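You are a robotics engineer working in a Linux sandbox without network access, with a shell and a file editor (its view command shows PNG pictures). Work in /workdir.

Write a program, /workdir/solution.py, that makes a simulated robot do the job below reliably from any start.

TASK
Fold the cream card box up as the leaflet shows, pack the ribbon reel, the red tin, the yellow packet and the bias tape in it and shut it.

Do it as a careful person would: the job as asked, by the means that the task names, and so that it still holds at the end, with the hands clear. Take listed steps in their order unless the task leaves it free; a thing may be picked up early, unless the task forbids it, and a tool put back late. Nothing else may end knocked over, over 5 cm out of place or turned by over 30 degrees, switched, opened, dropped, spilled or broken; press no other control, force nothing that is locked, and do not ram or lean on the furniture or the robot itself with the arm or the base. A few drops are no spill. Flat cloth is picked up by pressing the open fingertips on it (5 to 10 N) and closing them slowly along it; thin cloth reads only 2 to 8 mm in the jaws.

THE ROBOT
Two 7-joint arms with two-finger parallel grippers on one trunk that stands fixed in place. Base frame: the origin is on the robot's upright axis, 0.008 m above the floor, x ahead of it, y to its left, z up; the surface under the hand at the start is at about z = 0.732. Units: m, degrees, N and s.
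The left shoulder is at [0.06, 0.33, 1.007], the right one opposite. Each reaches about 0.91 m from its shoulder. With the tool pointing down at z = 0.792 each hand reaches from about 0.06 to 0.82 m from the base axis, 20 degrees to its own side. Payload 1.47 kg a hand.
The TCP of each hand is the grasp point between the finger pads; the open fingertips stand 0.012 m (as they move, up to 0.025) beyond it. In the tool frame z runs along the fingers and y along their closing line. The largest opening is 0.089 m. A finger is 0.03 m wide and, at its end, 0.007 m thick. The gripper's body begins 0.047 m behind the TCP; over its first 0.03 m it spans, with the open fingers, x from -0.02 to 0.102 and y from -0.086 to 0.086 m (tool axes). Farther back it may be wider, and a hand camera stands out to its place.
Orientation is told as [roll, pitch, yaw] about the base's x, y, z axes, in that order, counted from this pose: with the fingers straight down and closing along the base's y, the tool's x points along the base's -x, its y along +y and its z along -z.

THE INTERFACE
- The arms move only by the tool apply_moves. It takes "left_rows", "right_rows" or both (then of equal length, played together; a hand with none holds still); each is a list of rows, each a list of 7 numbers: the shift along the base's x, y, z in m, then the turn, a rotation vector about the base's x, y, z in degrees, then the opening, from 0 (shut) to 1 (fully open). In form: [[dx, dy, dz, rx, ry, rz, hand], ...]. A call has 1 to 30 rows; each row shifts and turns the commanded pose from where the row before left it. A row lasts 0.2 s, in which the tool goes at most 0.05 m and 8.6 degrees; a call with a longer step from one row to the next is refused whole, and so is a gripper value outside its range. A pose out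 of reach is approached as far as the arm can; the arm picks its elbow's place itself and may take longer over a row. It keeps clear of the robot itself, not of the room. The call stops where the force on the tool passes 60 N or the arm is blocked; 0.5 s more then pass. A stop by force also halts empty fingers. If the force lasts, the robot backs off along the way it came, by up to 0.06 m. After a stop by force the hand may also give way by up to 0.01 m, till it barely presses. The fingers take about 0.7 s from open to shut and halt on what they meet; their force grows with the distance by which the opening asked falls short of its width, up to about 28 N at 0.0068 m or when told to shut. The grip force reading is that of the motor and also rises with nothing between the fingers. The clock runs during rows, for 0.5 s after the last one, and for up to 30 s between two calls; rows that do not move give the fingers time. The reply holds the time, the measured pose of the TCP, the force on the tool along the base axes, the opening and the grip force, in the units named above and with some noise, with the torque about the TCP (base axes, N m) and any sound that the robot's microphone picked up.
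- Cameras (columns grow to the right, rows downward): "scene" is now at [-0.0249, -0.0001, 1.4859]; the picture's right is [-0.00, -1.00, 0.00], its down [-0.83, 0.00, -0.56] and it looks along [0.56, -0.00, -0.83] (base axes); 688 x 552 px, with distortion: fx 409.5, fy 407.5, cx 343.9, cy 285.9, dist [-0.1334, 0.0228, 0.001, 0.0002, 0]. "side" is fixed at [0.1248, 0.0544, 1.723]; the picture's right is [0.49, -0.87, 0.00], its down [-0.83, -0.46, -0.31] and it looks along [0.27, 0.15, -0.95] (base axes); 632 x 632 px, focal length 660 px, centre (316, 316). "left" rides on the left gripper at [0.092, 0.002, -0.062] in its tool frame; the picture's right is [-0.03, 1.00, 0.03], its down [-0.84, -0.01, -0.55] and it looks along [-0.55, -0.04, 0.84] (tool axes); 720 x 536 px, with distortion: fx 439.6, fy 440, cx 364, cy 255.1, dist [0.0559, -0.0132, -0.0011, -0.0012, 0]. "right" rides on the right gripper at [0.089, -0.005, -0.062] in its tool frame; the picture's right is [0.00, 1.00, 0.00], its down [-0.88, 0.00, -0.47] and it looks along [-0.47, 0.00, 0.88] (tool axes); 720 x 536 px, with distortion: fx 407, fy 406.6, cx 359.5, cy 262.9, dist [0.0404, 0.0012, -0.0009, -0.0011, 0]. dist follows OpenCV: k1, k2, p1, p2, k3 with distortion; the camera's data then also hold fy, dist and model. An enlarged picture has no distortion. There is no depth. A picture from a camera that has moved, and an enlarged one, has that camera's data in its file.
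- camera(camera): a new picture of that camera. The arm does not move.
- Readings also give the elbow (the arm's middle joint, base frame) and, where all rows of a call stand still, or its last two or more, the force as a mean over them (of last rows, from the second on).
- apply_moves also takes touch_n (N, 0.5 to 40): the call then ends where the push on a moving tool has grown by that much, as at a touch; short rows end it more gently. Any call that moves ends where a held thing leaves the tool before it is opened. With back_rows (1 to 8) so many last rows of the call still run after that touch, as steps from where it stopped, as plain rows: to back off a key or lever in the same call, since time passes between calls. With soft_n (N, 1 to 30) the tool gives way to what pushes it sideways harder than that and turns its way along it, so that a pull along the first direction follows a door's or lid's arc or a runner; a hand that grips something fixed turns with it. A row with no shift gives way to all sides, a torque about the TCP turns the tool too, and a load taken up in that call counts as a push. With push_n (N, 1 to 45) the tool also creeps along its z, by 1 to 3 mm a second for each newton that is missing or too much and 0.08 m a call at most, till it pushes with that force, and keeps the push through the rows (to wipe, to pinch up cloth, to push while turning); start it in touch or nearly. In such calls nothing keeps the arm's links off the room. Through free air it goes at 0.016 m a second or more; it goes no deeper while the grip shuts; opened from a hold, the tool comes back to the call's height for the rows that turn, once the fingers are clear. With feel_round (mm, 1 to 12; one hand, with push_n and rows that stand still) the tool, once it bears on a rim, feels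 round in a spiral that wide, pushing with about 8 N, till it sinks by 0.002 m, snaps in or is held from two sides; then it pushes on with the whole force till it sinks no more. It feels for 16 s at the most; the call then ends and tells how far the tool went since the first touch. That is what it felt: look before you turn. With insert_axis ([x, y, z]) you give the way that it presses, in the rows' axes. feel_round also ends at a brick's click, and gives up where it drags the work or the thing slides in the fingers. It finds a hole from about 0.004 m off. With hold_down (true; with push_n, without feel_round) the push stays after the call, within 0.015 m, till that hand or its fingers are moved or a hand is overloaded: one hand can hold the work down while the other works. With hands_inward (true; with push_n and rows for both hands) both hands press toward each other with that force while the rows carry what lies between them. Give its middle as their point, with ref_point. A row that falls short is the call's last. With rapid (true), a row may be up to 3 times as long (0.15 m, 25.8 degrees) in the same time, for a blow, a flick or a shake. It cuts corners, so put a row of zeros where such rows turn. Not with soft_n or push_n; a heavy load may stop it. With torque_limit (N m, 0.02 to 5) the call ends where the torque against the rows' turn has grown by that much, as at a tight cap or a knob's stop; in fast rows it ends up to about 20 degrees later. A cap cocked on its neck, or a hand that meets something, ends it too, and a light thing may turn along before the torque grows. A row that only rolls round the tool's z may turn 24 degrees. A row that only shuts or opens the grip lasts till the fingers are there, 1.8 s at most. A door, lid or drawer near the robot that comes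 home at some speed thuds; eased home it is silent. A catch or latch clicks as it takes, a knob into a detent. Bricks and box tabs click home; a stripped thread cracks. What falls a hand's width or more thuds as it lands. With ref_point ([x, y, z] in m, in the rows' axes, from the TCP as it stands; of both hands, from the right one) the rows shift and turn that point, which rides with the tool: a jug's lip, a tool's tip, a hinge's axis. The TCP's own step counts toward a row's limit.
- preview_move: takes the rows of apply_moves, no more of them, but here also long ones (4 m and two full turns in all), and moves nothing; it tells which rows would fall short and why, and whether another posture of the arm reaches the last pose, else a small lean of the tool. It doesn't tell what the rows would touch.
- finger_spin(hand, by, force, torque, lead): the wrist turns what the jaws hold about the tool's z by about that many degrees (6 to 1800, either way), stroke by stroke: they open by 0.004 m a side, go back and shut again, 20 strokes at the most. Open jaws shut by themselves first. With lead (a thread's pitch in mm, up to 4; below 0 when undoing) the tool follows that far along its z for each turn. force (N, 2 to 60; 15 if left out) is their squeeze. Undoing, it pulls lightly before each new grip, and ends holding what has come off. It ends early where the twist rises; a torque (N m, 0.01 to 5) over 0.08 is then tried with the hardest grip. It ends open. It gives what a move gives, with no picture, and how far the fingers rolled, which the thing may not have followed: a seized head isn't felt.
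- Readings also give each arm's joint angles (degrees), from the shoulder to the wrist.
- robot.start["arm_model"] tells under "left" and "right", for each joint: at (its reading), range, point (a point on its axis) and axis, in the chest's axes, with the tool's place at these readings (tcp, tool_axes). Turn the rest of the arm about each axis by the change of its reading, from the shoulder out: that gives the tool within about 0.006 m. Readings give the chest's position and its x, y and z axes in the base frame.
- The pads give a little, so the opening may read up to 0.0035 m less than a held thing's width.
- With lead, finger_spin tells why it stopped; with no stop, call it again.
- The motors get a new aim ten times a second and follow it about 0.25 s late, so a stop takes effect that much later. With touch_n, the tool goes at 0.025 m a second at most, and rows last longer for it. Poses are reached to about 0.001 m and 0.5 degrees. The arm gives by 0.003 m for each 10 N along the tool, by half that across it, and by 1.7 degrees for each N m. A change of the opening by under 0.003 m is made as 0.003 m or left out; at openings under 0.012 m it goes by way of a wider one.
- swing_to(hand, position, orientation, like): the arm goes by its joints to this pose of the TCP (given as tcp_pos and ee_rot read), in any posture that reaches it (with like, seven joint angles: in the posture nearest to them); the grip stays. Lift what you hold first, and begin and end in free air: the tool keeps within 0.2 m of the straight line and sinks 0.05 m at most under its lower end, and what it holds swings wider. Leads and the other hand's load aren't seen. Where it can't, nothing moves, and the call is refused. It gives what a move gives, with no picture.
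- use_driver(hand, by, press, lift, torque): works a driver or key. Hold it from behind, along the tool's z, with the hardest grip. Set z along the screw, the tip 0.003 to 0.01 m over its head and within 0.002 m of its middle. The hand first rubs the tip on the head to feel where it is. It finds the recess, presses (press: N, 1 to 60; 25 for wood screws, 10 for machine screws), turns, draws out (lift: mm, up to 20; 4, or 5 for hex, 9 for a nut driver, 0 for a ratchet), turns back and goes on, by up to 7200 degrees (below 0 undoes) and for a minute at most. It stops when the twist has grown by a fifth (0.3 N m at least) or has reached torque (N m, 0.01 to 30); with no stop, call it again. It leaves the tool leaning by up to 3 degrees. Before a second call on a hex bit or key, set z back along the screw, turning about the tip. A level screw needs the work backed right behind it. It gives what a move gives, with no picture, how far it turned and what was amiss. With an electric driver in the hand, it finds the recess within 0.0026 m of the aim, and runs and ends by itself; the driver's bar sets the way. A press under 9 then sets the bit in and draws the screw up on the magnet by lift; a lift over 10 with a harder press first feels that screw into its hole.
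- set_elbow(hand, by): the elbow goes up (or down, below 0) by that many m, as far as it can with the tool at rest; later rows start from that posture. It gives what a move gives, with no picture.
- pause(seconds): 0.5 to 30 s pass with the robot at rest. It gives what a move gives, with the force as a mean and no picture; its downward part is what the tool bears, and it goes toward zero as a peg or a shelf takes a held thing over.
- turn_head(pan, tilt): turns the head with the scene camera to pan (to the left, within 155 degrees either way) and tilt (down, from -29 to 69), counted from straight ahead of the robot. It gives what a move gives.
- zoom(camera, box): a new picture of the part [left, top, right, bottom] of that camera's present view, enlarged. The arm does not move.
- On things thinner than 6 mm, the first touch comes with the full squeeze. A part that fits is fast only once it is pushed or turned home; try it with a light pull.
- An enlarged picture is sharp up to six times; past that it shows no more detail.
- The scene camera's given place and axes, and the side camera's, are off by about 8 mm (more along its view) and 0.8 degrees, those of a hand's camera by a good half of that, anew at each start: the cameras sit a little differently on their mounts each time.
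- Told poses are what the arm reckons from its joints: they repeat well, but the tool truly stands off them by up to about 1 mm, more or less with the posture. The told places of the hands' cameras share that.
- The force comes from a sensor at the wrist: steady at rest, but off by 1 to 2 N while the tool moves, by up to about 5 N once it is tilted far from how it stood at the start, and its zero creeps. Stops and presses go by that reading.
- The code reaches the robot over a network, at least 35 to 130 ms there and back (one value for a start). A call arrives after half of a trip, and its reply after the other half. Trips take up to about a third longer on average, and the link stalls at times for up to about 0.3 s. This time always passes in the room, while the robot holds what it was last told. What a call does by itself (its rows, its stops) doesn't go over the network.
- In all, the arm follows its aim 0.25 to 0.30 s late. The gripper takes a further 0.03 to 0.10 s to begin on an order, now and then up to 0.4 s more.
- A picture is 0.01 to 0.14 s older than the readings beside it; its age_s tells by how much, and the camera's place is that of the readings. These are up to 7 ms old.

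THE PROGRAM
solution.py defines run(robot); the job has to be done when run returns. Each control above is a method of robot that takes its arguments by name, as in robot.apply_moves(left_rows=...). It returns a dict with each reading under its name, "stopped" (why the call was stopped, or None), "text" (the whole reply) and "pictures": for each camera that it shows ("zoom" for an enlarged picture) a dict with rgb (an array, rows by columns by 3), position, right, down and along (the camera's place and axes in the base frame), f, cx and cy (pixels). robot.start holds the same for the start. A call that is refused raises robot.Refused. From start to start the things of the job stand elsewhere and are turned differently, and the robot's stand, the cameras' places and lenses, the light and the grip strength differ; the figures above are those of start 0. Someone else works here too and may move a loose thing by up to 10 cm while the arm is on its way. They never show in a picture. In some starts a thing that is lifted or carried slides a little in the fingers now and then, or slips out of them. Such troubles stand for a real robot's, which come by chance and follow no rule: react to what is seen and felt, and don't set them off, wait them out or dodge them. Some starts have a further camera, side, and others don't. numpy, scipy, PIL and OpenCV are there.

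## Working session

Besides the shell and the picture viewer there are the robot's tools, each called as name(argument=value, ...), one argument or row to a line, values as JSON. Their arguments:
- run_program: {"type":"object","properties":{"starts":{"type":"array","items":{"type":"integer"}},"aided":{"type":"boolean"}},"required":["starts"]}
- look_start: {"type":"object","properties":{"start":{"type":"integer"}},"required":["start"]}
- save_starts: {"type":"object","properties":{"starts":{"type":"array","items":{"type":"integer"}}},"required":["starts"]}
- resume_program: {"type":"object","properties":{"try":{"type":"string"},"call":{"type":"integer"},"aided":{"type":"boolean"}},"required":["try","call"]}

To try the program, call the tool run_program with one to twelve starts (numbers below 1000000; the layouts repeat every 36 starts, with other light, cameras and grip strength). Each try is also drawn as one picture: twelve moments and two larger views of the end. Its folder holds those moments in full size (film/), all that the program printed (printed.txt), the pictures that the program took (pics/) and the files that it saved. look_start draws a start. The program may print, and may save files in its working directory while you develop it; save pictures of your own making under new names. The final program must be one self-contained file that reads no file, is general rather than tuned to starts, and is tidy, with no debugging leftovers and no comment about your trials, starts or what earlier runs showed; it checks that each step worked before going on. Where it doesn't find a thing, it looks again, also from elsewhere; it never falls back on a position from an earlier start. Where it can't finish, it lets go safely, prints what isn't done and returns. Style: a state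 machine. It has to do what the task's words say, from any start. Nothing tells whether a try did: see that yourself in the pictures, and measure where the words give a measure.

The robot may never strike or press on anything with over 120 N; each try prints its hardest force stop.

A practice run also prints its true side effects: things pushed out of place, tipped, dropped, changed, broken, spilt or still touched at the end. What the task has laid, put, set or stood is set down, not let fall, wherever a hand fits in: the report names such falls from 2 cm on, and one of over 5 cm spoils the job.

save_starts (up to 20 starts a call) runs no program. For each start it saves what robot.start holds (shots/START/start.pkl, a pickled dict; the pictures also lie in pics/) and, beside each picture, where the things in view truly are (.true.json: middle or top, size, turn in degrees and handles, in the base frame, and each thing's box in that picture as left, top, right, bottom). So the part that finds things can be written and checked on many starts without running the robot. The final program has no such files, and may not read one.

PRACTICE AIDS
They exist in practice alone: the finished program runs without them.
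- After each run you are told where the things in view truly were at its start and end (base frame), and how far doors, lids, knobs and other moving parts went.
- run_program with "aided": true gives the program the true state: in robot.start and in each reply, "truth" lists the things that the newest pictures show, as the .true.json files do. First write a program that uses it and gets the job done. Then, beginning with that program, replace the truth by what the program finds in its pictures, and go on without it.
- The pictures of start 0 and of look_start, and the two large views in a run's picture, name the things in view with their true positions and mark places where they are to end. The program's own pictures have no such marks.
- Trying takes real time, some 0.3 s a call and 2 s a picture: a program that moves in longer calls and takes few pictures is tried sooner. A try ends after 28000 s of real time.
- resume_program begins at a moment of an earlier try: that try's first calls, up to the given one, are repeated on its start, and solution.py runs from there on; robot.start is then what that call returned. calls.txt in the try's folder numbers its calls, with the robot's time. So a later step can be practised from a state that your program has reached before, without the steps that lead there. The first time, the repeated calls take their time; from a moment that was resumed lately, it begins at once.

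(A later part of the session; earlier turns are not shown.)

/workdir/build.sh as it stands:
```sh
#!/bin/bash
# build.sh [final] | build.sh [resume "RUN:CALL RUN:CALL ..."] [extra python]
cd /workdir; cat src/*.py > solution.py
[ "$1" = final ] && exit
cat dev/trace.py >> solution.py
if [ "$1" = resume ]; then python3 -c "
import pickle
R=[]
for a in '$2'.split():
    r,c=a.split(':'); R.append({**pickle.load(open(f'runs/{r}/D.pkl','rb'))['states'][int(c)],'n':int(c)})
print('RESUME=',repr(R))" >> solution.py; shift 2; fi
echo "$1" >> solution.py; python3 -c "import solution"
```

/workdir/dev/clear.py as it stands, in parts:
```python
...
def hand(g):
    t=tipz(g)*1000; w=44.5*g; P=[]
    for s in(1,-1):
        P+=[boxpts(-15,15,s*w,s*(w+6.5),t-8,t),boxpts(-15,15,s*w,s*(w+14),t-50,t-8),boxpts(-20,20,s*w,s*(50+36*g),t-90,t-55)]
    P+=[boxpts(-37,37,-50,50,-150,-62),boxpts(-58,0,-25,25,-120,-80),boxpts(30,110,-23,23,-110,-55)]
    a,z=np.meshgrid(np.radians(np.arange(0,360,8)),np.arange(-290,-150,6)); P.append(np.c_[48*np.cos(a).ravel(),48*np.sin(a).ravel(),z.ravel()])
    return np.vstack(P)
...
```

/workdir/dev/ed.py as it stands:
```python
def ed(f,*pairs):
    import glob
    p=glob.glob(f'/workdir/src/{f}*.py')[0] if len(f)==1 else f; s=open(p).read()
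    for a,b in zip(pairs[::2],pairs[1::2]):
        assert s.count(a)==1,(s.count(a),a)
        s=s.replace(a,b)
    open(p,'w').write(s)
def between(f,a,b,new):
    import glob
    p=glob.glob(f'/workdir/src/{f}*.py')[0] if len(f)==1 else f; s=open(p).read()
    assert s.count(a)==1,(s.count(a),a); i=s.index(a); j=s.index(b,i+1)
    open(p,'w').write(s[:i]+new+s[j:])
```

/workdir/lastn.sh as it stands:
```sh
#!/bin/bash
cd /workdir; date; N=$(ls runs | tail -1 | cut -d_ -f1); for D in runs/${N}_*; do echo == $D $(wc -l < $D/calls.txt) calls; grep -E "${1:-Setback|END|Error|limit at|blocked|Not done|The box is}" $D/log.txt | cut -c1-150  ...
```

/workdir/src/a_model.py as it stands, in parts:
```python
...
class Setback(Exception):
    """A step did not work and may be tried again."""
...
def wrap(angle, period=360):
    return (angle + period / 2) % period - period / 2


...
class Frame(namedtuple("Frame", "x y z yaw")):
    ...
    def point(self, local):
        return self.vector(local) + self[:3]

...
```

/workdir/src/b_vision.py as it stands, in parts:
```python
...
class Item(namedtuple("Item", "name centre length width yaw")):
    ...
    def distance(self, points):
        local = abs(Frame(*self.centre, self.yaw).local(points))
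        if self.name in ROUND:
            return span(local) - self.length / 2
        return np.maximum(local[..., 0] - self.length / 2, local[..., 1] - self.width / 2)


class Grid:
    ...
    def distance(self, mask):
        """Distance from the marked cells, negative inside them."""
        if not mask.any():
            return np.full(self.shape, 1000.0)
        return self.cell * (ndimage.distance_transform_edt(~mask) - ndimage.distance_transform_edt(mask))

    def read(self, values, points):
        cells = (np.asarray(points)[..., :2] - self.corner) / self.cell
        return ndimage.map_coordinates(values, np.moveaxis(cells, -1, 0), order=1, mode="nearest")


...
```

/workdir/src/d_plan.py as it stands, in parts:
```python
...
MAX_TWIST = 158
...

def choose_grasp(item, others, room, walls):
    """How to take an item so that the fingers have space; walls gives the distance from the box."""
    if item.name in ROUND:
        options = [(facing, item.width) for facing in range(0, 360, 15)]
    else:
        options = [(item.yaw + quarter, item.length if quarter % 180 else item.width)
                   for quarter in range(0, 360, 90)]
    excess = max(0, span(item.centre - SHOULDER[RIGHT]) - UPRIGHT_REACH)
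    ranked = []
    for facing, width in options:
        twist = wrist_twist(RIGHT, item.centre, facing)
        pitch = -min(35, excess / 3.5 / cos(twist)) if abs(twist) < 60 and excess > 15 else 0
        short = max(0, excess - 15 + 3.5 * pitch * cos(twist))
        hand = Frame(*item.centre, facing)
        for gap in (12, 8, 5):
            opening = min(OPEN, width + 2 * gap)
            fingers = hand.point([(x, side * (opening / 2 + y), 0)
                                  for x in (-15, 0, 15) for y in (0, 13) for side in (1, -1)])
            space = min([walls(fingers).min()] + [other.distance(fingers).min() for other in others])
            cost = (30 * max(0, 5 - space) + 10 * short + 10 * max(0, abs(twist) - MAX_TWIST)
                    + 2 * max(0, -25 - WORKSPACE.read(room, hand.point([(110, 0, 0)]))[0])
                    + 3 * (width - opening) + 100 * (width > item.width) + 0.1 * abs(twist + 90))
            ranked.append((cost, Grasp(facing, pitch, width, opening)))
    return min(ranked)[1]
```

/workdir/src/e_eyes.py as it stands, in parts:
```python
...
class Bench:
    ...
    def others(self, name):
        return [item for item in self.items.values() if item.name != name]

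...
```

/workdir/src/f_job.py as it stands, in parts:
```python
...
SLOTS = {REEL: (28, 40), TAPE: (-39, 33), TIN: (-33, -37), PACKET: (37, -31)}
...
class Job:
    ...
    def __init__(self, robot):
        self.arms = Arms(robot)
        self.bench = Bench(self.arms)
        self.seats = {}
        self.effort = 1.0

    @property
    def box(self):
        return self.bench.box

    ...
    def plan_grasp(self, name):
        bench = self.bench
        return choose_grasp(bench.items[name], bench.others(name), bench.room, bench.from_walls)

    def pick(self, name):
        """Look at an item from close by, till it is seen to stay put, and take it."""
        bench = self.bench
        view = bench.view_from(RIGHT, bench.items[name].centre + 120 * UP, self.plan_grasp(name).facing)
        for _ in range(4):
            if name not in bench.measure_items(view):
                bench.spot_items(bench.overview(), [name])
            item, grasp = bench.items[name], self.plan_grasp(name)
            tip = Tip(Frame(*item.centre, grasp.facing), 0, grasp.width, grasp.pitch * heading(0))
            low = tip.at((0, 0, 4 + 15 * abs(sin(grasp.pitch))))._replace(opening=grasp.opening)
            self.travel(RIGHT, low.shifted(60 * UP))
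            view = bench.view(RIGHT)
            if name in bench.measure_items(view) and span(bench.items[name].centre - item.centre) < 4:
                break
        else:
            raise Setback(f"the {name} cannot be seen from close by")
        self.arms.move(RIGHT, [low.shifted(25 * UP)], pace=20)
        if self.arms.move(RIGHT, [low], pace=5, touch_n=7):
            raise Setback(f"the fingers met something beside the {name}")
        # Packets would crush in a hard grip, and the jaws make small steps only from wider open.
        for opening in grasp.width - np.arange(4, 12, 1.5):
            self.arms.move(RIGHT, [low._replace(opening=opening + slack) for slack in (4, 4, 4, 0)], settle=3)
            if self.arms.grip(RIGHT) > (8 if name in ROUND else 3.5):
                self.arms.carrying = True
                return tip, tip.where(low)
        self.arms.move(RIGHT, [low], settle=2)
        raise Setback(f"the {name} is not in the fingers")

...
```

run_program(
  starts=[2,4,5,6,8,9,10,11],
  aided=true,
)

```text
start 2: the program ran to its end; ended at 640 s after 309 calls; force stops 0; side effects: none; picture: runs/075_start2/film.png
truly, at the start (base frame, m): cream card box middle [0.477, 0.15, 0.741], turned -21.0 degrees; ribbon reel middle [0.411, -0.101, 0.75], turned -56.0 degrees; cream card box inside top [0.478, 0.152, 0.743], turned -21.0 degrees; red tin middle [0.637, -0.136, 0.749], turned -115.0 degrees; yellow packet middle [0.664, -0.063, 0.748], turned -173.0 degrees; bias tape middle [0.553, -0.077, 0.749], turned -84.0 degrees; cream card box left side middle [0.371, 0.19, 0.741], turned to -0.0 degrees (shut 90.0, open 0.0); cream card box front wall middle [0.439, 0.049, 0.741], turned to -0.0 degrees (shut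 90.0, open 0.0); cream card box left front ear middle [0.333, 0.09, 0.741], turned to -0.0 degrees (shut 90.0, open 0.0); cream card box wall top middle [0.428, 0.021, 0.741], turned to -0.0 degrees (shut 90.0, open 0.0); cream card box back wall middle [0.515, 0.251, 0.741], turned to -0.0 degrees (shut 90.0, open 0.0); cream card box right side middle [0.583, 0.11, 0.741], turned to -0.0 degrees (shut 90.0, open 0.0); cream card box left back ear middle [0.409, 0.291, 0.741], turned to 0.0 degrees (shut 90.0, open 0.0); cream card box inner wall middle [0.418, -0.007, 0.741], turned to -0.0 degrees (shut 90.0, open 0.0); cream card box right front ear middle [0.545, 0.009, 0.741], turned to -0.0 degrees (shut 90.0, open 0.0); cream card box right back ear middle [0.621, 0.211, 0.741], turned to 0.0 degrees (shut 90.0, open 0.0)
truly, at the end (base frame, m): cream card box middle [0.411, 0.046, 0.741], turned -5.0 degrees; ribbon reel middle [0.444, 0.081, 0.753], turned -91.0 degrees; cream card box inside top [0.411, 0.047, 0.743], turned -5.0 degrees; red tin middle [0.377, 0.01, 0.752], turned -134.0 degrees; yellow packet middle [0.447, 0.008, 0.751], turned 85.0 degrees; bias tape middle [0.376, 0.082, 0.752], turned -95.0 degrees; cream card box left back ear middle [0.36, 0.129, 0.768], turned to 89.5 degrees (shut 90.0, open 0.0); cream card box back wall middle [0.418, 0.128, 0.768], turned to 87.7 degrees (shut 90.0, open 0.0)
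truly, parts that move: cream card box left side turns from 90 (shut) to 0 (open) degrees: -0 at the start, -0 to 147.4 on the way, 89.4 at the end; cream card box front wall turns from 90 (shut) to 0 (open) degrees: -0 at the start, -0 to 90.8 on the way, 89.5 at the end; cream card box left front ear turns from 90 (shut) to 0 (open) degrees: -0 at the start, -30.4 to 170.6 on the way, 89.6 at the end; cream card box wall top turns from 90 (shut) to 0 (open) degrees: -0 at the start, -0 to 86.8 on the way, 84.2 at the end; cream card box back wall turns from 90 (shut) to 0 (open) degrees: -0 at the start, -0.2 to 90.5 on the way, 87.7 at the end; cream card box right side turns from 90 (shut) to 0 (open) degrees: -0 at the start, -0 to 151.8 on the way, 90.5 at the end; cream card box left back ear turns from 90 (shut) to 0 (open) degrees: 0 at the start, -30.4 to 172 on the way, 89.5 at the end; cream card box inner wall turns from 90 (shut) to 0 (open) degrees: -0 at the start, -0 to 128 on the way, 95 at the end

start 4: the program ran to its end; ended at 706 s after 336 calls; force stops 0; side effects: none; picture: runs/075_start4/film.png
truly, at the start (base frame, m): cream card box middle [0.502, -0.019, 0.733], turned 2.0 degrees; ribbon reel middle [0.605, -0.275, 0.741], turned -10.0 degrees; cream card box inside top [0.502, -0.017, 0.734], turned 2.0 degrees; red tin middle [0.314, -0.262, 0.741], turned 177.0 degrees; yellow packet middle [0.453, -0.263, 0.739], turned -9.0 degrees; bias tape middle [0.384, -0.227, 0.74], turned -83.0 degrees; cream card box back wall middle [0.499, 0.089, 0.733], turned to -0.0 degrees (shut 90.0, open 0.0); cream card box left back ear middle [0.386, 0.085, 0.733], turned to 0.0 degrees (shut 90.0, open 0.0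); cream card box left side middle [0.389, -0.022, 0.733], turned to -0.0 degrees (shut 90.0, open 0.0); cream card box lid middle [0.496, 0.192, 0.733], turned to 0.0 degrees (shut 90.0, open 0.0); cream card box right back ear middle [0.612, 0.092, 0.733], turned to 0.0 degrees (shut 90.0, open 0.0); cream card box left lid wing middle [0.393, 0.193, 0.733], turned to 0.0 degrees (shut 90.0, open 0.0); cream card box right side middle [0.615, -0.016, 0.733], turned to -0.0 degrees (shut 90.0, open 0.0); cream card box front wall middle [0.505, -0.127, 0.733], turned to -0.0 degrees (shut 90.0, open 0.0); cream card box left front ear middle [0.392, -0.13, 0.733], turned to -0.0 degrees (shut 90.0, open 0.0); cream card box wall top middle [0.506, -0.157, 0.733], turned to -0.0 degrees (shut 90.0, open 0.0)
truly, at the end (base frame, m): cream card box middle [0.492, -0.027, 0.733], turned 5.0 degrees; ribbon reel middle [0.517, 0.013, 0.744], turned -5.0 degrees; cream card box inside top [0.492, -0.025, 0.734], turned 5.0 degrees; red tin middle [0.462, -0.068, 0.744], turned 167.0 degrees; yellow packet middle [0.532, -0.056, 0.742], turned -85.0 degrees; bias tape middle [0.452, 0.002, 0.743], turned -85.0 degrees
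truly, parts that move: cream card box back wall turns from 90 (shut) to 0 (open) degrees: -0 at the start, -0.1 to 90.5 on the way, 87.1 at the end; cream card box left back ear turns from 90 (shut) to 0 (open) degrees: 0 at the start, -30.5 to 172 on the way, 89.4 at the end; cream card box left side turns from 90 (shut) to 0 (open) degrees: -0 at the start, -0 to 147.5 on the way, 89.2 at the end; cream card box lid turns from 90 (shut) to 0 (open) degrees: 0 at the start, 0 to 92.9 on the way, 92.9 at the end; cream card box right back ear turns from 90 (shut) to 0 (open) degrees: 0 at the start, -41.8 to 172 on the way, 89.4 at the end; cream card box left lid wing turns from 90 (shut) to 0 (open) degrees: 0 at the start, 0 to 156.4 on the way, 92.4 at the end; cream card box right side turns from 90 (shut) to 0 (open) degrees: -0 at the start, -0 to 150.3 on the way, 89.4 at the end; cream card box front wall turns from 90 (shut) to 0 (open) degrees: -0 at the start, -0 to 90.7 on the way, 89.5 at the end

start 5: the program ran to its end; ended at 642 s after 317 calls; force stops 0; side effects: none; picture: runs/075_start5/film.png
truly, at the start (base frame, m): cream card box middle [0.464, 0.263, 0.748], turned -12.0 degrees; ribbon reel middle [0.316, -0.017, 0.757], turned 151.0 degrees; cream card box inside top [0.464, 0.264, 0.75], turned -12.0 degrees; red tin middle [0.324, -0.182, 0.755], turned 160.0 degrees; yellow packet middle [0.594, -0.064, 0.755], turned -143.0 degrees; bias tape middle [0.481, -0.071, 0.756], turned 122.0 degrees; cream card box left side middle [0.353, 0.287, 0.748], turned to -0.0 degrees (shut 90.0, open 0.0); cream card box left front ear middle [0.331, 0.182, 0.748], turned to -0.0 degrees (shut 90.0, open 0.0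); cream card box front wall middle [0.441, 0.157, 0.748], turned to -0.0 degrees (shut 90.0, open 0.0); cream card box wall top middle [0.435, 0.128, 0.748], turned to -0.0 degrees (shut 90.0, open 0.0); cream card box inner wall middle [0.428, 0.099, 0.748], turned to -0.0 degrees (shut 90.0, open 0.0); cream card box left back ear middle [0.376, 0.392, 0.748], turned to 0.0 degrees (shut 90.0, open 0.0); cream card box back wall middle [0.487, 0.369, 0.748], turned to -0.0 degrees (shut 90.0, open 0.0); cream card box right side middle [0.574, 0.239, 0.748], turned to -0.0 degrees (shut 90.0, open 0.0); cream card box right front ear middle [0.552, 0.134, 0.748], turned to -0.0 degrees (shut 90.0, open 0.0); cream card box right back ear middle [0.597, 0.344, 0.748], turned to 0.0 degrees (shut 90.0, open 0.0)
truly, at the end (base frame, m): cream card box middle [0.452, 0.031, 0.748], turned 5.0 degrees; ribbon reel middle [0.476, 0.072, 0.76], turned 96.0 degrees; cream card box inside top [0.452, 0.033, 0.75], turned 5.0 degrees; red tin middle [0.421, -0.007, 0.758], turned 134.0 degrees; yellow packet middle [0.49, 0.006, 0.758], turned 94.0 degrees; bias tape middle [0.409, 0.061, 0.759], turned 95.0 degrees
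truly, parts that move: cream card box left side turns from 90 (shut) to 0 (open) degrees: -0 at the start, -0.1 to 148.8 on the way, 89.4 at the end; cream card box left front ear turns from 90 (shut) to 0 (open) degrees: -0 at the start, -36.6 to 172 on the way, 89.6 at the end; cream card box front wall turns from 90 (shut) to 0 (open) degrees: -0 at the start, -0 to 90.8 on the way, 89.5 at the end; cream card box wall top turns from 90 (shut) to 0 (open) degrees: -0 at the start, -0.1 to 85.7 on the way, 83.2 at the end; cream card box inner wall turns from 90 (shut) to 0 (open) degrees: -0 at the start, -0.1 to 121 on the way, 96 at the end; cream card box left back ear turns from 90 (shut) to 0 (open) degrees: 0 at the start, -36.5 to 172 on the way, 89.4 at the end; cream card box back wall turns from 90 (shut) to 0 (open) degrees: -0 at the start, -0.1 to 90.5 on the way, 86.9 at the end; cream card box right side turns from 90 (shut) to 0 (open) degrees: -0 at the start, -0 to 147.5 on the way, 89 at the end

start 6: the program ran to its end; ended at 677 s after 326 calls; force stops 0; side effects: none; picture: runs/075_start6/film.png
truly, at the start (base frame, m): cream card box middle [0.394, 0.188, 0.741], turned -4.0 degrees; ribbon reel middle [0.331, -0.076, 0.75], turned -47.0 degrees; cream card box inside top [0.394, 0.19, 0.742], turned -4.0 degrees; red tin middle [0.33, -0.177, 0.748], turned 158.0 degrees; yellow packet middle [0.458, -0.093, 0.748], turned 175.0 degrees; bias tape middle [0.451, -0.176, 0.748], turned 94.0 degrees; cream card box right side middle [0.507, 0.18, 0.741], turned to -0.0 degrees (shut 90.0, open 0.0); cream card box back wall middle [0.401, 0.296, 0.741], turned to -0.0 degrees (shut 90.0, open 0.0); cream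 card box front wall middle [0.387, 0.08, 0.741], turned to -0.0 degrees (shut 90.0, open 0.0); cream card box right back ear middle [0.514, 0.288, 0.741], turned to 0.0 degrees (shut 90.0, open 0.0); cream card box left side middle [0.281, 0.196, 0.741], turned to -0.0 degrees (shut 90.0, open 0.0); cream card box right front ear middle [0.499, 0.073, 0.741], turned to -0.0 degrees (shut 90.0, open 0.0); cream card box wall top middle [0.385, 0.05, 0.741], turned to -0.0 degrees (shut 90.0, open 0.0); leaflet middle [0.674, 0.13, 0.872], turned -92.0 degrees; cream card box left back ear middle [0.288, 0.303, 0.741], turned to 0.0 degrees (shut 90.0, open 0.0); cream card box inner wall middle [0.383, 0.021, 0.741], turned to -0.0 degrees (shut 90.0, open 0.0)
truly, at the end (base frame, m): cream card box middle [0.415, 0.019, 0.741], turned 0.0 degrees; ribbon reel middle [0.443, 0.058, 0.753], turned -107.0 degrees; cream card box inside top [0.415, 0.021, 0.742], turned 0.0 degrees; red tin middle [0.382, -0.018, 0.751], turned 129.0 degrees; yellow packet middle [0.453, -0.012, 0.751], turned 90.0 degrees; bias tape middle [0.376, 0.053, 0.751], turned 91.0 degrees
truly, parts that move: cream card box right side turns from 90 (shut) to 0 (open) degrees: -0 at the start, -0 to 146.9 on the way, 89.5 at the end; cream card box back wall turns from 90 (shut) to 0 (open) degrees: -0 at the start, -0.1 to 90.5 on the way, 87.1 at the end; cream card box front wall turns from 90 (shut) to 0 (open) degrees: -0 at the start, -0 to 90.6 on the way, 89.5 at the end; cream card box right back ear turns from 90 (shut) to 0 (open) degrees: 0 at the start, -27.9 to 172 on the way, 89.6 at the end; cream card box left side turns from 90 (shut) to 0 (open) degrees: -0 at the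 start, -0 to 147 on the way, 89.4 at the end; cream card box right front ear turns from 90 (shut) to 0 (open) degrees: -0 at the start, -27.9 to 172 on the way, 89.6 at the end; cream card box wall top turns from 90 (shut) to 0 (open) degrees: -0 at the start, -0 to 87.6 on the way, 84.9 at the end; cream card box left back ear turns from 90 (shut) to 0 (open) degrees: 0 at the start, -28.3 to 172 on the way, 89.4 at the end

start 8: the program ran to its end; ended at 742 s after 395 calls; force stops 0; side effects: none; picture: runs/075_start8/film.png
truly, at the start (base frame, m): cream card box middle [0.396, 0.174, 0.74], turned 20.0 degrees; ribbon reel middle [0.407, -0.15, 0.749], turned -112.0 degrees; cream card box inside top [0.395, 0.176, 0.742], turned 20.0 degrees; red tin middle [0.336, -0.099, 0.748], turned -46.0 degrees; yellow packet middle [0.502, -0.064, 0.747], turned 27.0 degrees; bias tape middle [0.26, -0.172, 0.747], turned -15.0 degrees; cream card box back wall middle [0.359, 0.276, 0.74], turned to -0.0 degrees (shut 90.0, open 0.0); cream card box right side middle [0.502, 0.213, 0.74], turned to -0.0 degrees (shut 90.0, open 0.0); cream card box inner wall middle [0.453, 0.016, 0.74], turned to -0.0 degrees (shut 90.0, open 0.0); cream card box right back ear middle [0.465, 0.314, 0.74], turned to 0.0 degrees (shut 90.0, open 0.0); cream card box front wall middle [0.433, 0.072, 0.74], turned to -0.0 degrees (shut 90.0, open 0.0); cream card box left side middle [0.289, 0.136, 0.74], turned to -0.0 degrees (shut 90.0, open 0.0); cream card box wall top middle [0.443, 0.044, 0.74], turned to -0.0 degrees (shut 90.0, open 0.0); cream card box right front ear middle [0.539, 0.111, 0.74], turned to -0.0 degrees (shut 90.0, open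 0.0); cream card box left back ear middle [0.253, 0.237, 0.74], turned to 0.0 degrees (shut 90.0, open 0.0); cream card box lid middle [0.324, 0.373, 0.74], turned to 0.0 degrees (shut 90.0, open 0.0)
truly, at the end (base frame, m): cream card box middle [0.453, 0.037, 0.74], turned 5.0 degrees; ribbon reel middle [0.481, 0.078, 0.752], turned -137.0 degrees; cream card box inside top [0.453, 0.038, 0.742], turned 5.0 degrees; red tin middle [0.425, -0.004, 0.751], turned -87.0 degrees; yellow packet middle [0.493, 0.011, 0.75], turned 95.0 degrees; bias tape middle [0.411, 0.068, 0.75], turned -85.0 degrees
truly, parts that move: cream card box back wall turns from 90 (shut) to 0 (open) degrees: -0 at the start, -0.1 to 90.5 on the way, 86.9 at the end; cream card box right side turns from 90 (shut) to 0 (open) degrees: -0 at the start, -0 to 148.7 on the way, 89.5 at the end; cream card box inner wall turns from 90 (shut) to 0 (open) degrees: -0 at the start, -0 to 112.2 on the way, 92.3 at the end; cream card box right back ear turns from 90 (shut) to 0 (open) degrees: 0 at the start, -35.8 to 172 on the way, 89.4 at the end; cream card box front wall turns from 90 (shut) to 0 (open) degrees: -0 at the start, -0 to 90.6 on the way, 89.5 at the end; cream card box left side turns from 90 (shut) to 0 (open) degrees: -0 at the start, -0 to 151.5 on the way, 90.1 at the end; cream card box wall top turns from 90 (shut) to 0 (open) degrees: -0 at the start, -0 to 88.9 on the way, 86.9 at the end; cream card box right front ear turns from 90 (shut) to 0 (open) degrees: -0 at the start, -35.9 to 172 on the way, 89.6 at the end

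start 9: the program ran to its end; ended at 620 s after 286 calls; force stops 0; side effects: none; picture: runs/075_start9/film.png
truly, at the start (base frame, m): cream card box middle [0.403, 0.151, 0.738], turned 9.0 degrees; ribbon reel middle [0.43, -0.174, 0.747], turned -75.0 degrees; cream card box inside top [0.403, 0.153, 0.74], turned 9.0 degrees; red tin middle [0.583, -0.06, 0.747], turned -113.0 degrees; yellow packet middle [0.489, -0.13, 0.746], turned -64.0 degrees; bias tape middle [0.669, -0.028, 0.746], turned 67.0 degrees; cream card box right side middle [0.515, 0.168, 0.738], turned to -0.0 degrees (shut 90.0, open 0.0); cream card box front wall middle [0.419, 0.044, 0.738], turned to -0.0 degrees (shut 90.0, open 0.0); cream card box back wall middle [0.387, 0.258, 0.738], turned to -0.0 degrees (shut 90.0, open 0.0); cream card box right front ear middle [0.531, 0.062, 0.738], turned to -0.0 degrees (shut 90.0, open 0.0); cream card box right back ear middle [0.499, 0.275, 0.738], turned to 0.0 degrees (shut 90.0, open 0.0); cream card box wall top middle [0.424, 0.015, 0.738], turned to -0.0 degrees (shut 90.0, open 0.0); cream card box left side middle [0.291, 0.134, 0.738], turned to -0.0 degrees (shut 90.0, open 0.0); cream card box inner wall middle [0.428, -0.014, 0.738], turned to -0.0 degrees (shut 90.0, open 0.0); cream card box left front ear middle [0.308, 0.028, 0.738], turned to -0.0 degrees (shut 90.0, open 0.0); cream card box left back ear middle [0.275, 0.241, 0.738], turned to 0.0 degrees (shut 90.0, open 0.0)
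truly, at the end (base frame, m): cream card box middle [0.444, 0.039, 0.738], turned 5.0 degrees; ribbon reel middle [0.468, 0.08, 0.75], turned -145.0 degrees; cream card box inside top [0.444, 0.04, 0.74], turned 5.0 degrees; red tin middle [0.415, -0.002, 0.75], turned -138.0 degrees; yellow packet middle [0.486, 0.012, 0.749], turned -85.0 degrees; bias tape middle [0.403, 0.068, 0.749], turned 95.0 degrees; cream card box left back ear middle [0.381, 0.112, 0.765], turned to 89.5 degrees (shut 90.0, open 0.0)
truly, parts that move: cream card box right side turns from 90 (shut) to 0 (open) degrees: -0 at the start, -0 to 146.9 on the way, 89.4 at the end; cream card box front wall turns from 90 (shut) to 0 (open) degrees: -0 at the start, -0 to 90.6 on the way, 89.5 at the end; cream card box back wall turns from 90 (shut) to 0 (open) degrees: -0 at the start, -0.1 to 90.5 on the way, 87 at the end; cream card box right front ear turns from 90 (shut) to 0 (open) degrees: -0 at the start, -27.9 to 172 on the way, 89.6 at the end; cream card box right back ear turns from 90 (shut) to 0 (open) degrees: 0 at the start, -27.9 to 172 on the way, 89.4 at the end; cream card box wall top turns from 90 (shut) to 0 (open) degrees: -0 at the start, -0 to 86.1 on the way, 83.7 at the end; cream card box left side turns from 90 (shut) to 0 (open) degrees: -0 at the start, -0 to 146 on the way, 89.4 at the end; cream card box inner wall turns from 90 (shut) to 0 (open) degrees: -0 at the start, -0 to 125 on the way, 95.5 at the end

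start 10: the program ran to its end; ended at 710 s after 338 calls; force stops 0; side effects: none; picture: runs/075_start10/film.png
truly, at the start (base frame, m): cream card box middle [0.545, 0.136, 0.747], turned 18.0 degrees; ribbon reel middle [0.525, -0.153, 0.756], turned -79.0 degrees; cream card box inside top [0.545, 0.137, 0.748], turned 18.0 degrees; red tin middle [0.72, -0.007, 0.754], turned 127.0 degrees; yellow packet middle [0.461, -0.083, 0.754], turned 128.0 degrees; bias tape middle [0.592, -0.175, 0.755], turned -145.0 degrees; cream card box left side middle [0.438, 0.1, 0.747], turned to -0.0 degrees (shut 90.0, open 0.0); cream card box left back ear middle [0.404, 0.202, 0.747], turned to 0.0 degrees (shut 90.0, open 0.0); cream card box left front ear middle [0.472, -0.002, 0.747], turned to -0.0 degrees (shut 90.0, open 0.0); cream card box inner wall middle [0.598, -0.023, 0.747], turned to -0.0 degrees (shut 90.0, open 0.0); cream card box back wall middle [0.511, 0.238, 0.747], turned to -0.0 degrees (shut 90.0, open 0.0); cream card box wall top middle [0.589, 0.005, 0.747], turned to -0.0 degrees (shut 90.0, open 0.0); cream card box left lid wing middle [0.381, 0.307, 0.747], turned to 0.0 degrees (shut 90.0, open 0.0); cream card box front wall middle [0.58, 0.033, 0.747], turned to -0.0 degrees (shut 90.0, open 0.0); cream card box lid middle [0.479, 0.336, 0.747], turned to 0.0 degrees (shut 90.0, open 0.0); cream card box right side middle [0.653, 0.171, 0.747], turned to -0.0 degrees (shut 90.0, open 0.0)
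truly, at the end (base frame, m): cream card box middle [0.48, 0.017, 0.747], turned 5.0 degrees; ribbon reel middle [0.505, 0.059, 0.759], turned -119.0 degrees; cream card box inside top [0.48, 0.019, 0.748], turned 5.0 degrees; red tin middle [0.451, -0.025, 0.757], turned 117.0 degrees; yellow packet middle [0.52, -0.014, 0.757], turned 95.0 degrees; bias tape middle [0.438, 0.05, 0.758], turned 95.0 degrees
truly, parts that move: cream card box left side turns from 90 (shut) to 0 (open) degrees: -0 at the start, -0 to 146.6 on the way, 89 at the end; cream card box left back ear turns from 90 (shut) to 0 (open) degrees: 0 at the start, -27.9 to 172 on the way, 89.4 at the end; cream card box left front ear turns from 90 (shut) to 0 (open) degrees: -0 at the start, -27.9 to 172 on the way, 89.6 at the end; cream card box inner wall turns from 90 (shut) to 0 (open) degrees: -0 at the start, -0 to 130.1 on the way, 95 at the end; cream card box back wall turns from 90 (shut) to 0 (open) degrees: -0 at the start, -0.1 to 90.5 on the way, 87.2 at the end; cream card box wall top turns from 90 (shut) to 0 (open) degrees: -0 at the start, -0 to 87.6 on the way, 84.2 at the end; cream card box left lid wing turns from 90 (shut) to 0 (open) degrees: 0 at the start, 0 to 152.1 on the way, 89.7 at the end; cream card box front wall turns from 90 (shut) to 0 (open) degrees: -0 at the start, -0 to 90.6 on the way, 89.5 at the end

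start 11: the program ran to its end; ended at 667 s after 311 calls; force stops 0; side effects: none; picture: runs/075_start11/film.png
truly, at the start (base frame, m): cream card box middle [0.48, 0.096, 0.751], turned 33.0 degrees; ribbon reel middle [0.357, -0.079, 0.76], turned -11.0 degrees; cream card box inside top [0.48, 0.098, 0.753], turned 33.0 degrees; red tin middle [0.463, -0.21, 0.759], turned -109.0 degrees; yellow packet middle [0.689, -0.202, 0.759], turned 84.0 degrees; bias tape middle [0.55, -0.136, 0.759], turned -163.0 degrees; cream card box left side middle [0.385, 0.035, 0.751], turned to -0.0 degrees (shut 90.0, open 0.0); cream card box left back ear middle [0.327, 0.126, 0.751], turned to 0.0 degrees (shut 90.0, open 0.0); cream card box left front ear middle [0.443, -0.055, 0.751], turned to -0.0 degrees (shut 90.0, open 0.0); cream card box back wall middle [0.422, 0.187, 0.751], turned to -0.0 degrees (shut 90.0, open 0.0); cream card box inner wall middle [0.571, -0.045, 0.751], turned to -0.0 degrees (shut 90.0, open 0.0); cream card box front wall middle [0.539, 0.005, 0.751], turned to -0.0 degrees (shut 90.0, open 0.0); cream card box left lid wing middle [0.279, 0.222, 0.751], turned to 0.0 degrees (shut 90.0, open 0.0); cream card box wall top middle [0.555, -0.02, 0.751], turned to -0.0 degrees (shut 90.0, open 0.0); cream card box lid middle [0.367, 0.274, 0.751], turned to 0.0 degrees (shut 90.0, open 0.0); cream card box right side middle [0.576, 0.157, 0.751], turned to -0.0 degrees (shut 90.0, open 0.0)
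truly, at the end (base frame, m): cream card box middle [0.496, 0.002, 0.751], turned 5.0 degrees; ribbon reel middle [0.522, 0.043, 0.763], turned -4.0 degrees; cream card box inside top [0.496, 0.003, 0.753], turned 5.0 degrees; red tin middle [0.467, -0.04, 0.762], turned -119.0 degrees; yellow packet middle [0.536, -0.026, 0.762], turned 95.0 degrees; bias tape middle [0.455, 0.03, 0.762], turned 95.0 degrees
truly, parts that move: cream card box left side turns from 90 (shut) to 0 (open) degrees: -0 at the start, -0 to 146.9 on the way, 89.9 at the end; cream card box left back ear turns from 90 (shut) to 0 (open) degrees: 0 at the start, -28 to 172 on the way, 89.4 at the end; cream card box left front ear turns from 90 (shut) to 0 (open) degrees: -0 at the start, -28.1 to 172 on the way, 89.6 at the end; cream card box back wall turns from 90 (shut) to 0 (open) degrees: -0 at the start, -0.1 to 90.5 on the way, 87.1 at the end; cream card box inner wall turns from 90 (shut) to 0 (open) degrees: -0 at the start, -0 to 132.5 on the way, 94.5 at the end; cream card box front wall turns from 90 (shut) to 0 (open) degrees: -0 at the start, -0 to 90.6 on the way, 89.5 at the end; cream card box left lid wing turns from 90 (shut) to 0 (open) degrees: 0 at the start, 0 to 154.1 on the way, 91.1 at the end; cream card box wall top turns from 90 (shut) to 0 (open) degrees: -0 at the start, -0 to 88.2 on the way, 84.7 at the end
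```

```bash
cd /workdir && ./lastn.sh
```

```text
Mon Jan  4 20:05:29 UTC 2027
== runs/075_start10 338 calls
      1 The box is folded, packed and shut.
      1 END Sr=90 Sl=89 EFr=90 EFl=90 EBr=89 EBl=89 F=90 T=84 I=95 B=87 L=93 Wr=90 Wl=90 Fl=87
== runs/075_start11 311 calls
      1 The box is folded, packed and shut.
      1 END Sr=90 Sl=90 EFr=90 EFl=90 EBr=89 EBl=89 F=90 T=85 I=94 B=87 L=94 Wr=90 Wl=91 Fl=86
== runs/075_start2 309 calls
      1 The box is folded, packed and shut.
      1 END Sr=90 Sl=89 EFr=90 EFl=90 EBr=90 EBl=90 F=90 T=84 I=95 B=88 L=93 Wr=91 Wl=91 Fl=87
== runs/075_start4 336 calls
      1 Setback in laying the blank within reach: the move was stopped: stopped in row 6 (right hand): the held thing left the tool; the commanded pose is now
      1 The box is folded, packed and shut.
      1 END Sr=89 Sl=89 EFr=90 EFl=90 EBr=89 EBl=89 F=90 T=88 I=91 B=87 L=93 Wr=92 Wl=92 Fl=87
== runs/075_start5 317 calls
      1 The box is folded, packed and shut.
      1 END Sr=89 Sl=89 EFr=90 EFl=90 EBr=89 EBl=89 F=90 T=83 I=96 B=87 L=93 Wr=91 Wl=91 Fl=87
== runs/075_start6 326 calls
      1 The box is folded, packed and shut.
      1 END Sr=90 Sl=89 EFr=90 EFl=90 EBr=90 EBl=89 F=90 T=85 I=94 B=87 L=93 Wr=90 Wl=91 Fl=86
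== runs/075_start8 395 calls
      6 Setback in packing the items: the fingers met something beside the red tin.
      1 The box is folded, packed and shut.
      1 END Sr=90 Sl=90 EFr=90 EFl=90 EBr=89 EBl=89 F=90 T=87 I=92 B=87 L=94 Wr=91 Wl=93 Fl=86
== runs/075_start9 286 calls
      1 The box is folded, packed and shut.
      1 END Sr=89 Sl=89 EFr=90 EFl=90 EBr=89 EBl=90 F=90 T=84 I=96 B=87 L=93 Wr=91 Wl=92 Fl=87
```

```bash
cd /workdir && cp -r src bak/src075; grep -n -B9 -A3 "Setback in pack" runs/075_start8/log.txt | grep -vE "travel:|let_go|stand_aside" | cut -c1-170 | head -50; echo ...;  grep -B12 -A8 "Setback in lay" runs/075_start4/log.txt | cut -c1-170
```

```text
313-247 view_from:820 camera
314-  # items  tin(-123,-120|47x47 e2)
317-250 pick:1394 camera
318-  # items  tin(-123,-120|47x47 e2)
319-251 pick:1399  r(-123.0,-120.6,34.0) w71.7 F(-0.1,-0.2,0.1) box(0.9,-1.0,-0.3,0.0)
320-252 pick:1400  r(-123.0,-119.9,13.3) w71.7 F(-0.2,-0.3,-0.2) box(2.0,-0.0,-0.3,0.0) !touch
321:Setback in packing the items: the fingers met something beside the red tin.
--
335-262 view_from:820 camera
336-  # items  tin(-127,-120|47x47 e2)
339-265 pick:1394 camera
340-  # items  tin(-128,-120|47x47 e2)
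341-266 pick:1399  r(-127.7,-120.5,34.8) w71.7 F(-0.3,-0.2,0.3)
342-267 pick:1400  r(-127.4,-120.8,12.9) w71.7 F(-0.2,-0.1,-0.1) !touch
343:Setback in packing the items: the fingers met something beside the red tin.
--
357-277 view_from:820 camera
358-  # items  tin(-125,-121|47x47 e2)
361-280 pick:1394 camera
362-  # items  tin(-126,-121|47x47 e2)
363-281 pick:1399  r(-125.1,-120.0,35.0) w71.7 F(0.1,-0.2,-0.4)
364-282 pick:1400  r(-125.7,-120.6,12.7) w71.7 F(-0.3,-0.4,0.1) box(1.1,-0.8,-0.4,0.0) !touch
365:Setback in packing the items: the fingers met something beside the red tin.
--
380-293 view_from:820 camera
381-  # items  tin(-126,-123|48x48 e2)
384-296 pick:1394 camera
385-  # items  tin(-126,-122|47x47 e3)
386-297 pick:1399  r(-126.1,-122.8,34.5) w71.7 F(-0.3,-0.3,-0.1)
387-298 pick:1400  r(-125.8,-122.2,10.1) w71.7 F(-0.4,-0.3,0.3) box(0.7,-0.8,-0.3,0.0) !touch
388:Setback in packing the items: the fingers met something beside the red tin.
--
403-309 view_from:820 camera
404-  # items  tin(-127,-123|47x47 e2)
407-312 pick:1394 camera
408-  # items  tin(-127,-123|47x47 e2)
409-313 pick:1399  r(-128.0,-122.7,34.1) w71.7 F(-0.3,-0.1,-0.5)
410-314 pick:1400  r(-128.2,-123.0,9.7) w71.7 F(-0.1,-0.5,-0.6) box(0.7,-0.8,-0.3,0.0) !touch
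411:Setback in packing the items: the fingers met something beside the red tin.
--
425-324 view_from:820 camera
426-  # items  tin(-128,-123|47x47 e2)
429-327 pick:1394 camera
430-  # items  tin(-127,-123|47x47 e2)
431-328 pick:1399  r(-127.2,-123.4,33.5) w71.7 F(0.3,-0.3,-0.3)
432-329 pick:1400  r(-127.1,-123.7,8.7) w71.7 F(-0.3,-0.5,0.6) !touch
433:Setback in packing the items: the fingers met something beside the red tin.
...
31 travel:664  r(-58.3,-243.5,117.7) w88.3 F(-0.0,-0.1,-0.4)
32 travel:668  r(-58.0,-243.1,107.2) w88.3 F(0.0,0.2,-0.2)
33 view_from:820 camera
  # items  tape(-131,-307|63x28 e2) tin(-196,-237|47x47 e1) packet(-57,-243|57x38 e1)
34 travel:664  r(-56.9,-243.4,110.3) w62.4 F(0.1,0.1,0.0)
35 travel:668  r(-56.8,-243.4,67.6) w62.4 F(0.2,0.1,0.1)
36 pick:1394 camera
  # items  tape(-131,-307|63x30 e2) tin(-196,-238|47x47 e2) packet(-57,-244|56x38 e1)
37 pick:1399  r(-56.8,-243.7,33.2) w62.4 F(0.1,0.1,0.0)
38 pick:1400  r(-56.8,-243.4,7.6) w62.4 F(0.2,0.1,-0.1)
39 pick:1404  r(-56.8,-243.5,4.0) w36.8 F(0.1,-0.1,0.1) g4.0
40 carry:1418  r(-52.6,-252.1,36.0) w34.6 F(0.0,0.2,-0.1) !!stopped in row 6 (right hand): the held thing left the tool; the commanded pose is now the measured one
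Setback in laying the blank within reach: the move was stopped: stopped in row 6 (right hand): the held thing left the tool; the commanded pose is now the measured one.
41 let_go:1010  l(-209.1,514.3,277.1) w89.0 F(-0.0,-0.2,0.2)
42 let_go:1010  r(-52.2,-272.3,235.7) w34.6 F(0.4,0.1,-0.2)
43 stand_aside:673 swing_to
44 stand_aside:673 swing_to
45 overview:828 camera
  # sight_box 503.6,-18.0,731.2,1.5 n275 share 0.83 doubt 1.1 err(-1.7,-1.0,0.5)
== place_blank call 45 t 79.9
  # choose_place 480,-20,731,5
```

View /workdir/runs/075_start8/film.png

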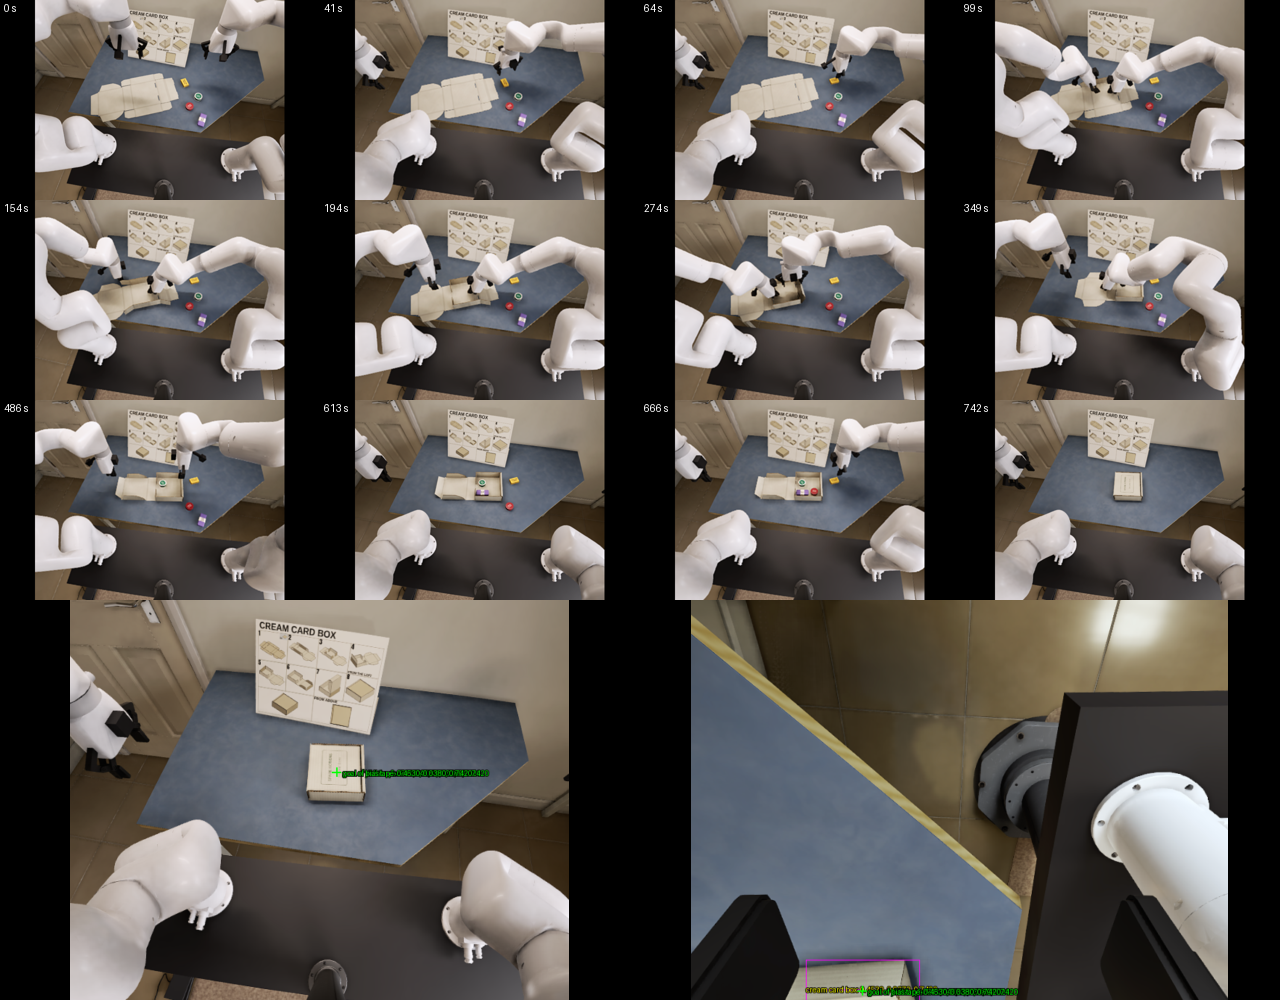

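```bash
cd /workdir && cat > /tmp/e.py <<'E'
exec(open('/workdir/dev/ed.py').read())
ed('d','''def choose_grasp(item, others, room, walls):
    """How to take an item so that the fingers have space; walls gives the distance from the box."""
''','''def choose_grasp(item, others, room, walls, shunned):
    """How to take an item so that the fingers have space.

    walls gives the distance from the box, which the fingers' wide upper links
    have to clear too; shunned lists facings at which they met something.
    """
''','''            fingers = hand.point([(x, side * (opening / 2 + y), 0)
                                  for x in (-15, 0, 15) for y in (0, 13) for side in (1, -1)])
            space = min([walls(fingers).min()] + [other.distance(fingers).min() for other in others])
''','''            fingers, links = (hand.point([(x, side * (opening / 2 + y), 0) for x in (-15, 0, 15)
                                          for y in depths for side in (1, -1)])
                              for depths in ((0, 13), (0, 10, 20, 30)))
            space = min([walls(links).min()] + [other.distance(fingers).min() for other in others])
''','''            cost = (30 * max(0, 5 - space) + 10 * short + 10 * max(0, abs(twist) - MAX_TWIST)
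''','''            cost = (30 * max(0, 5 - space) + 30 * max(0, 5 - walls(fingers).min())
                    + 10 * short + 10 * max(0, abs(twist) - MAX_TWIST)
                    + 150 * sum(abs(wrap(facing - tried, 180)) < 20 for tried in shunned)
''')
ed('f','''        return choose_grasp(bench.items[name], bench.others(name), bench.room, bench.from_walls)''',
'''        return choose_grasp(bench.items[name], bench.others(name), bench.room, bench.from_walls,
                            self.shunned[name])''',
'''            raise Setback(f"the fingers met something beside''','''            self.shunned[name].append(grasp.facing)
            raise Setback(f"the fingers met something beside''',
'''        self.seats = {}
''','''        self.seats = {}
        self.shunned = {name: [] for name in SLOTS}
''')
E
python3 /tmp/e.py; ./build.sh
```

```text
(no output)
```

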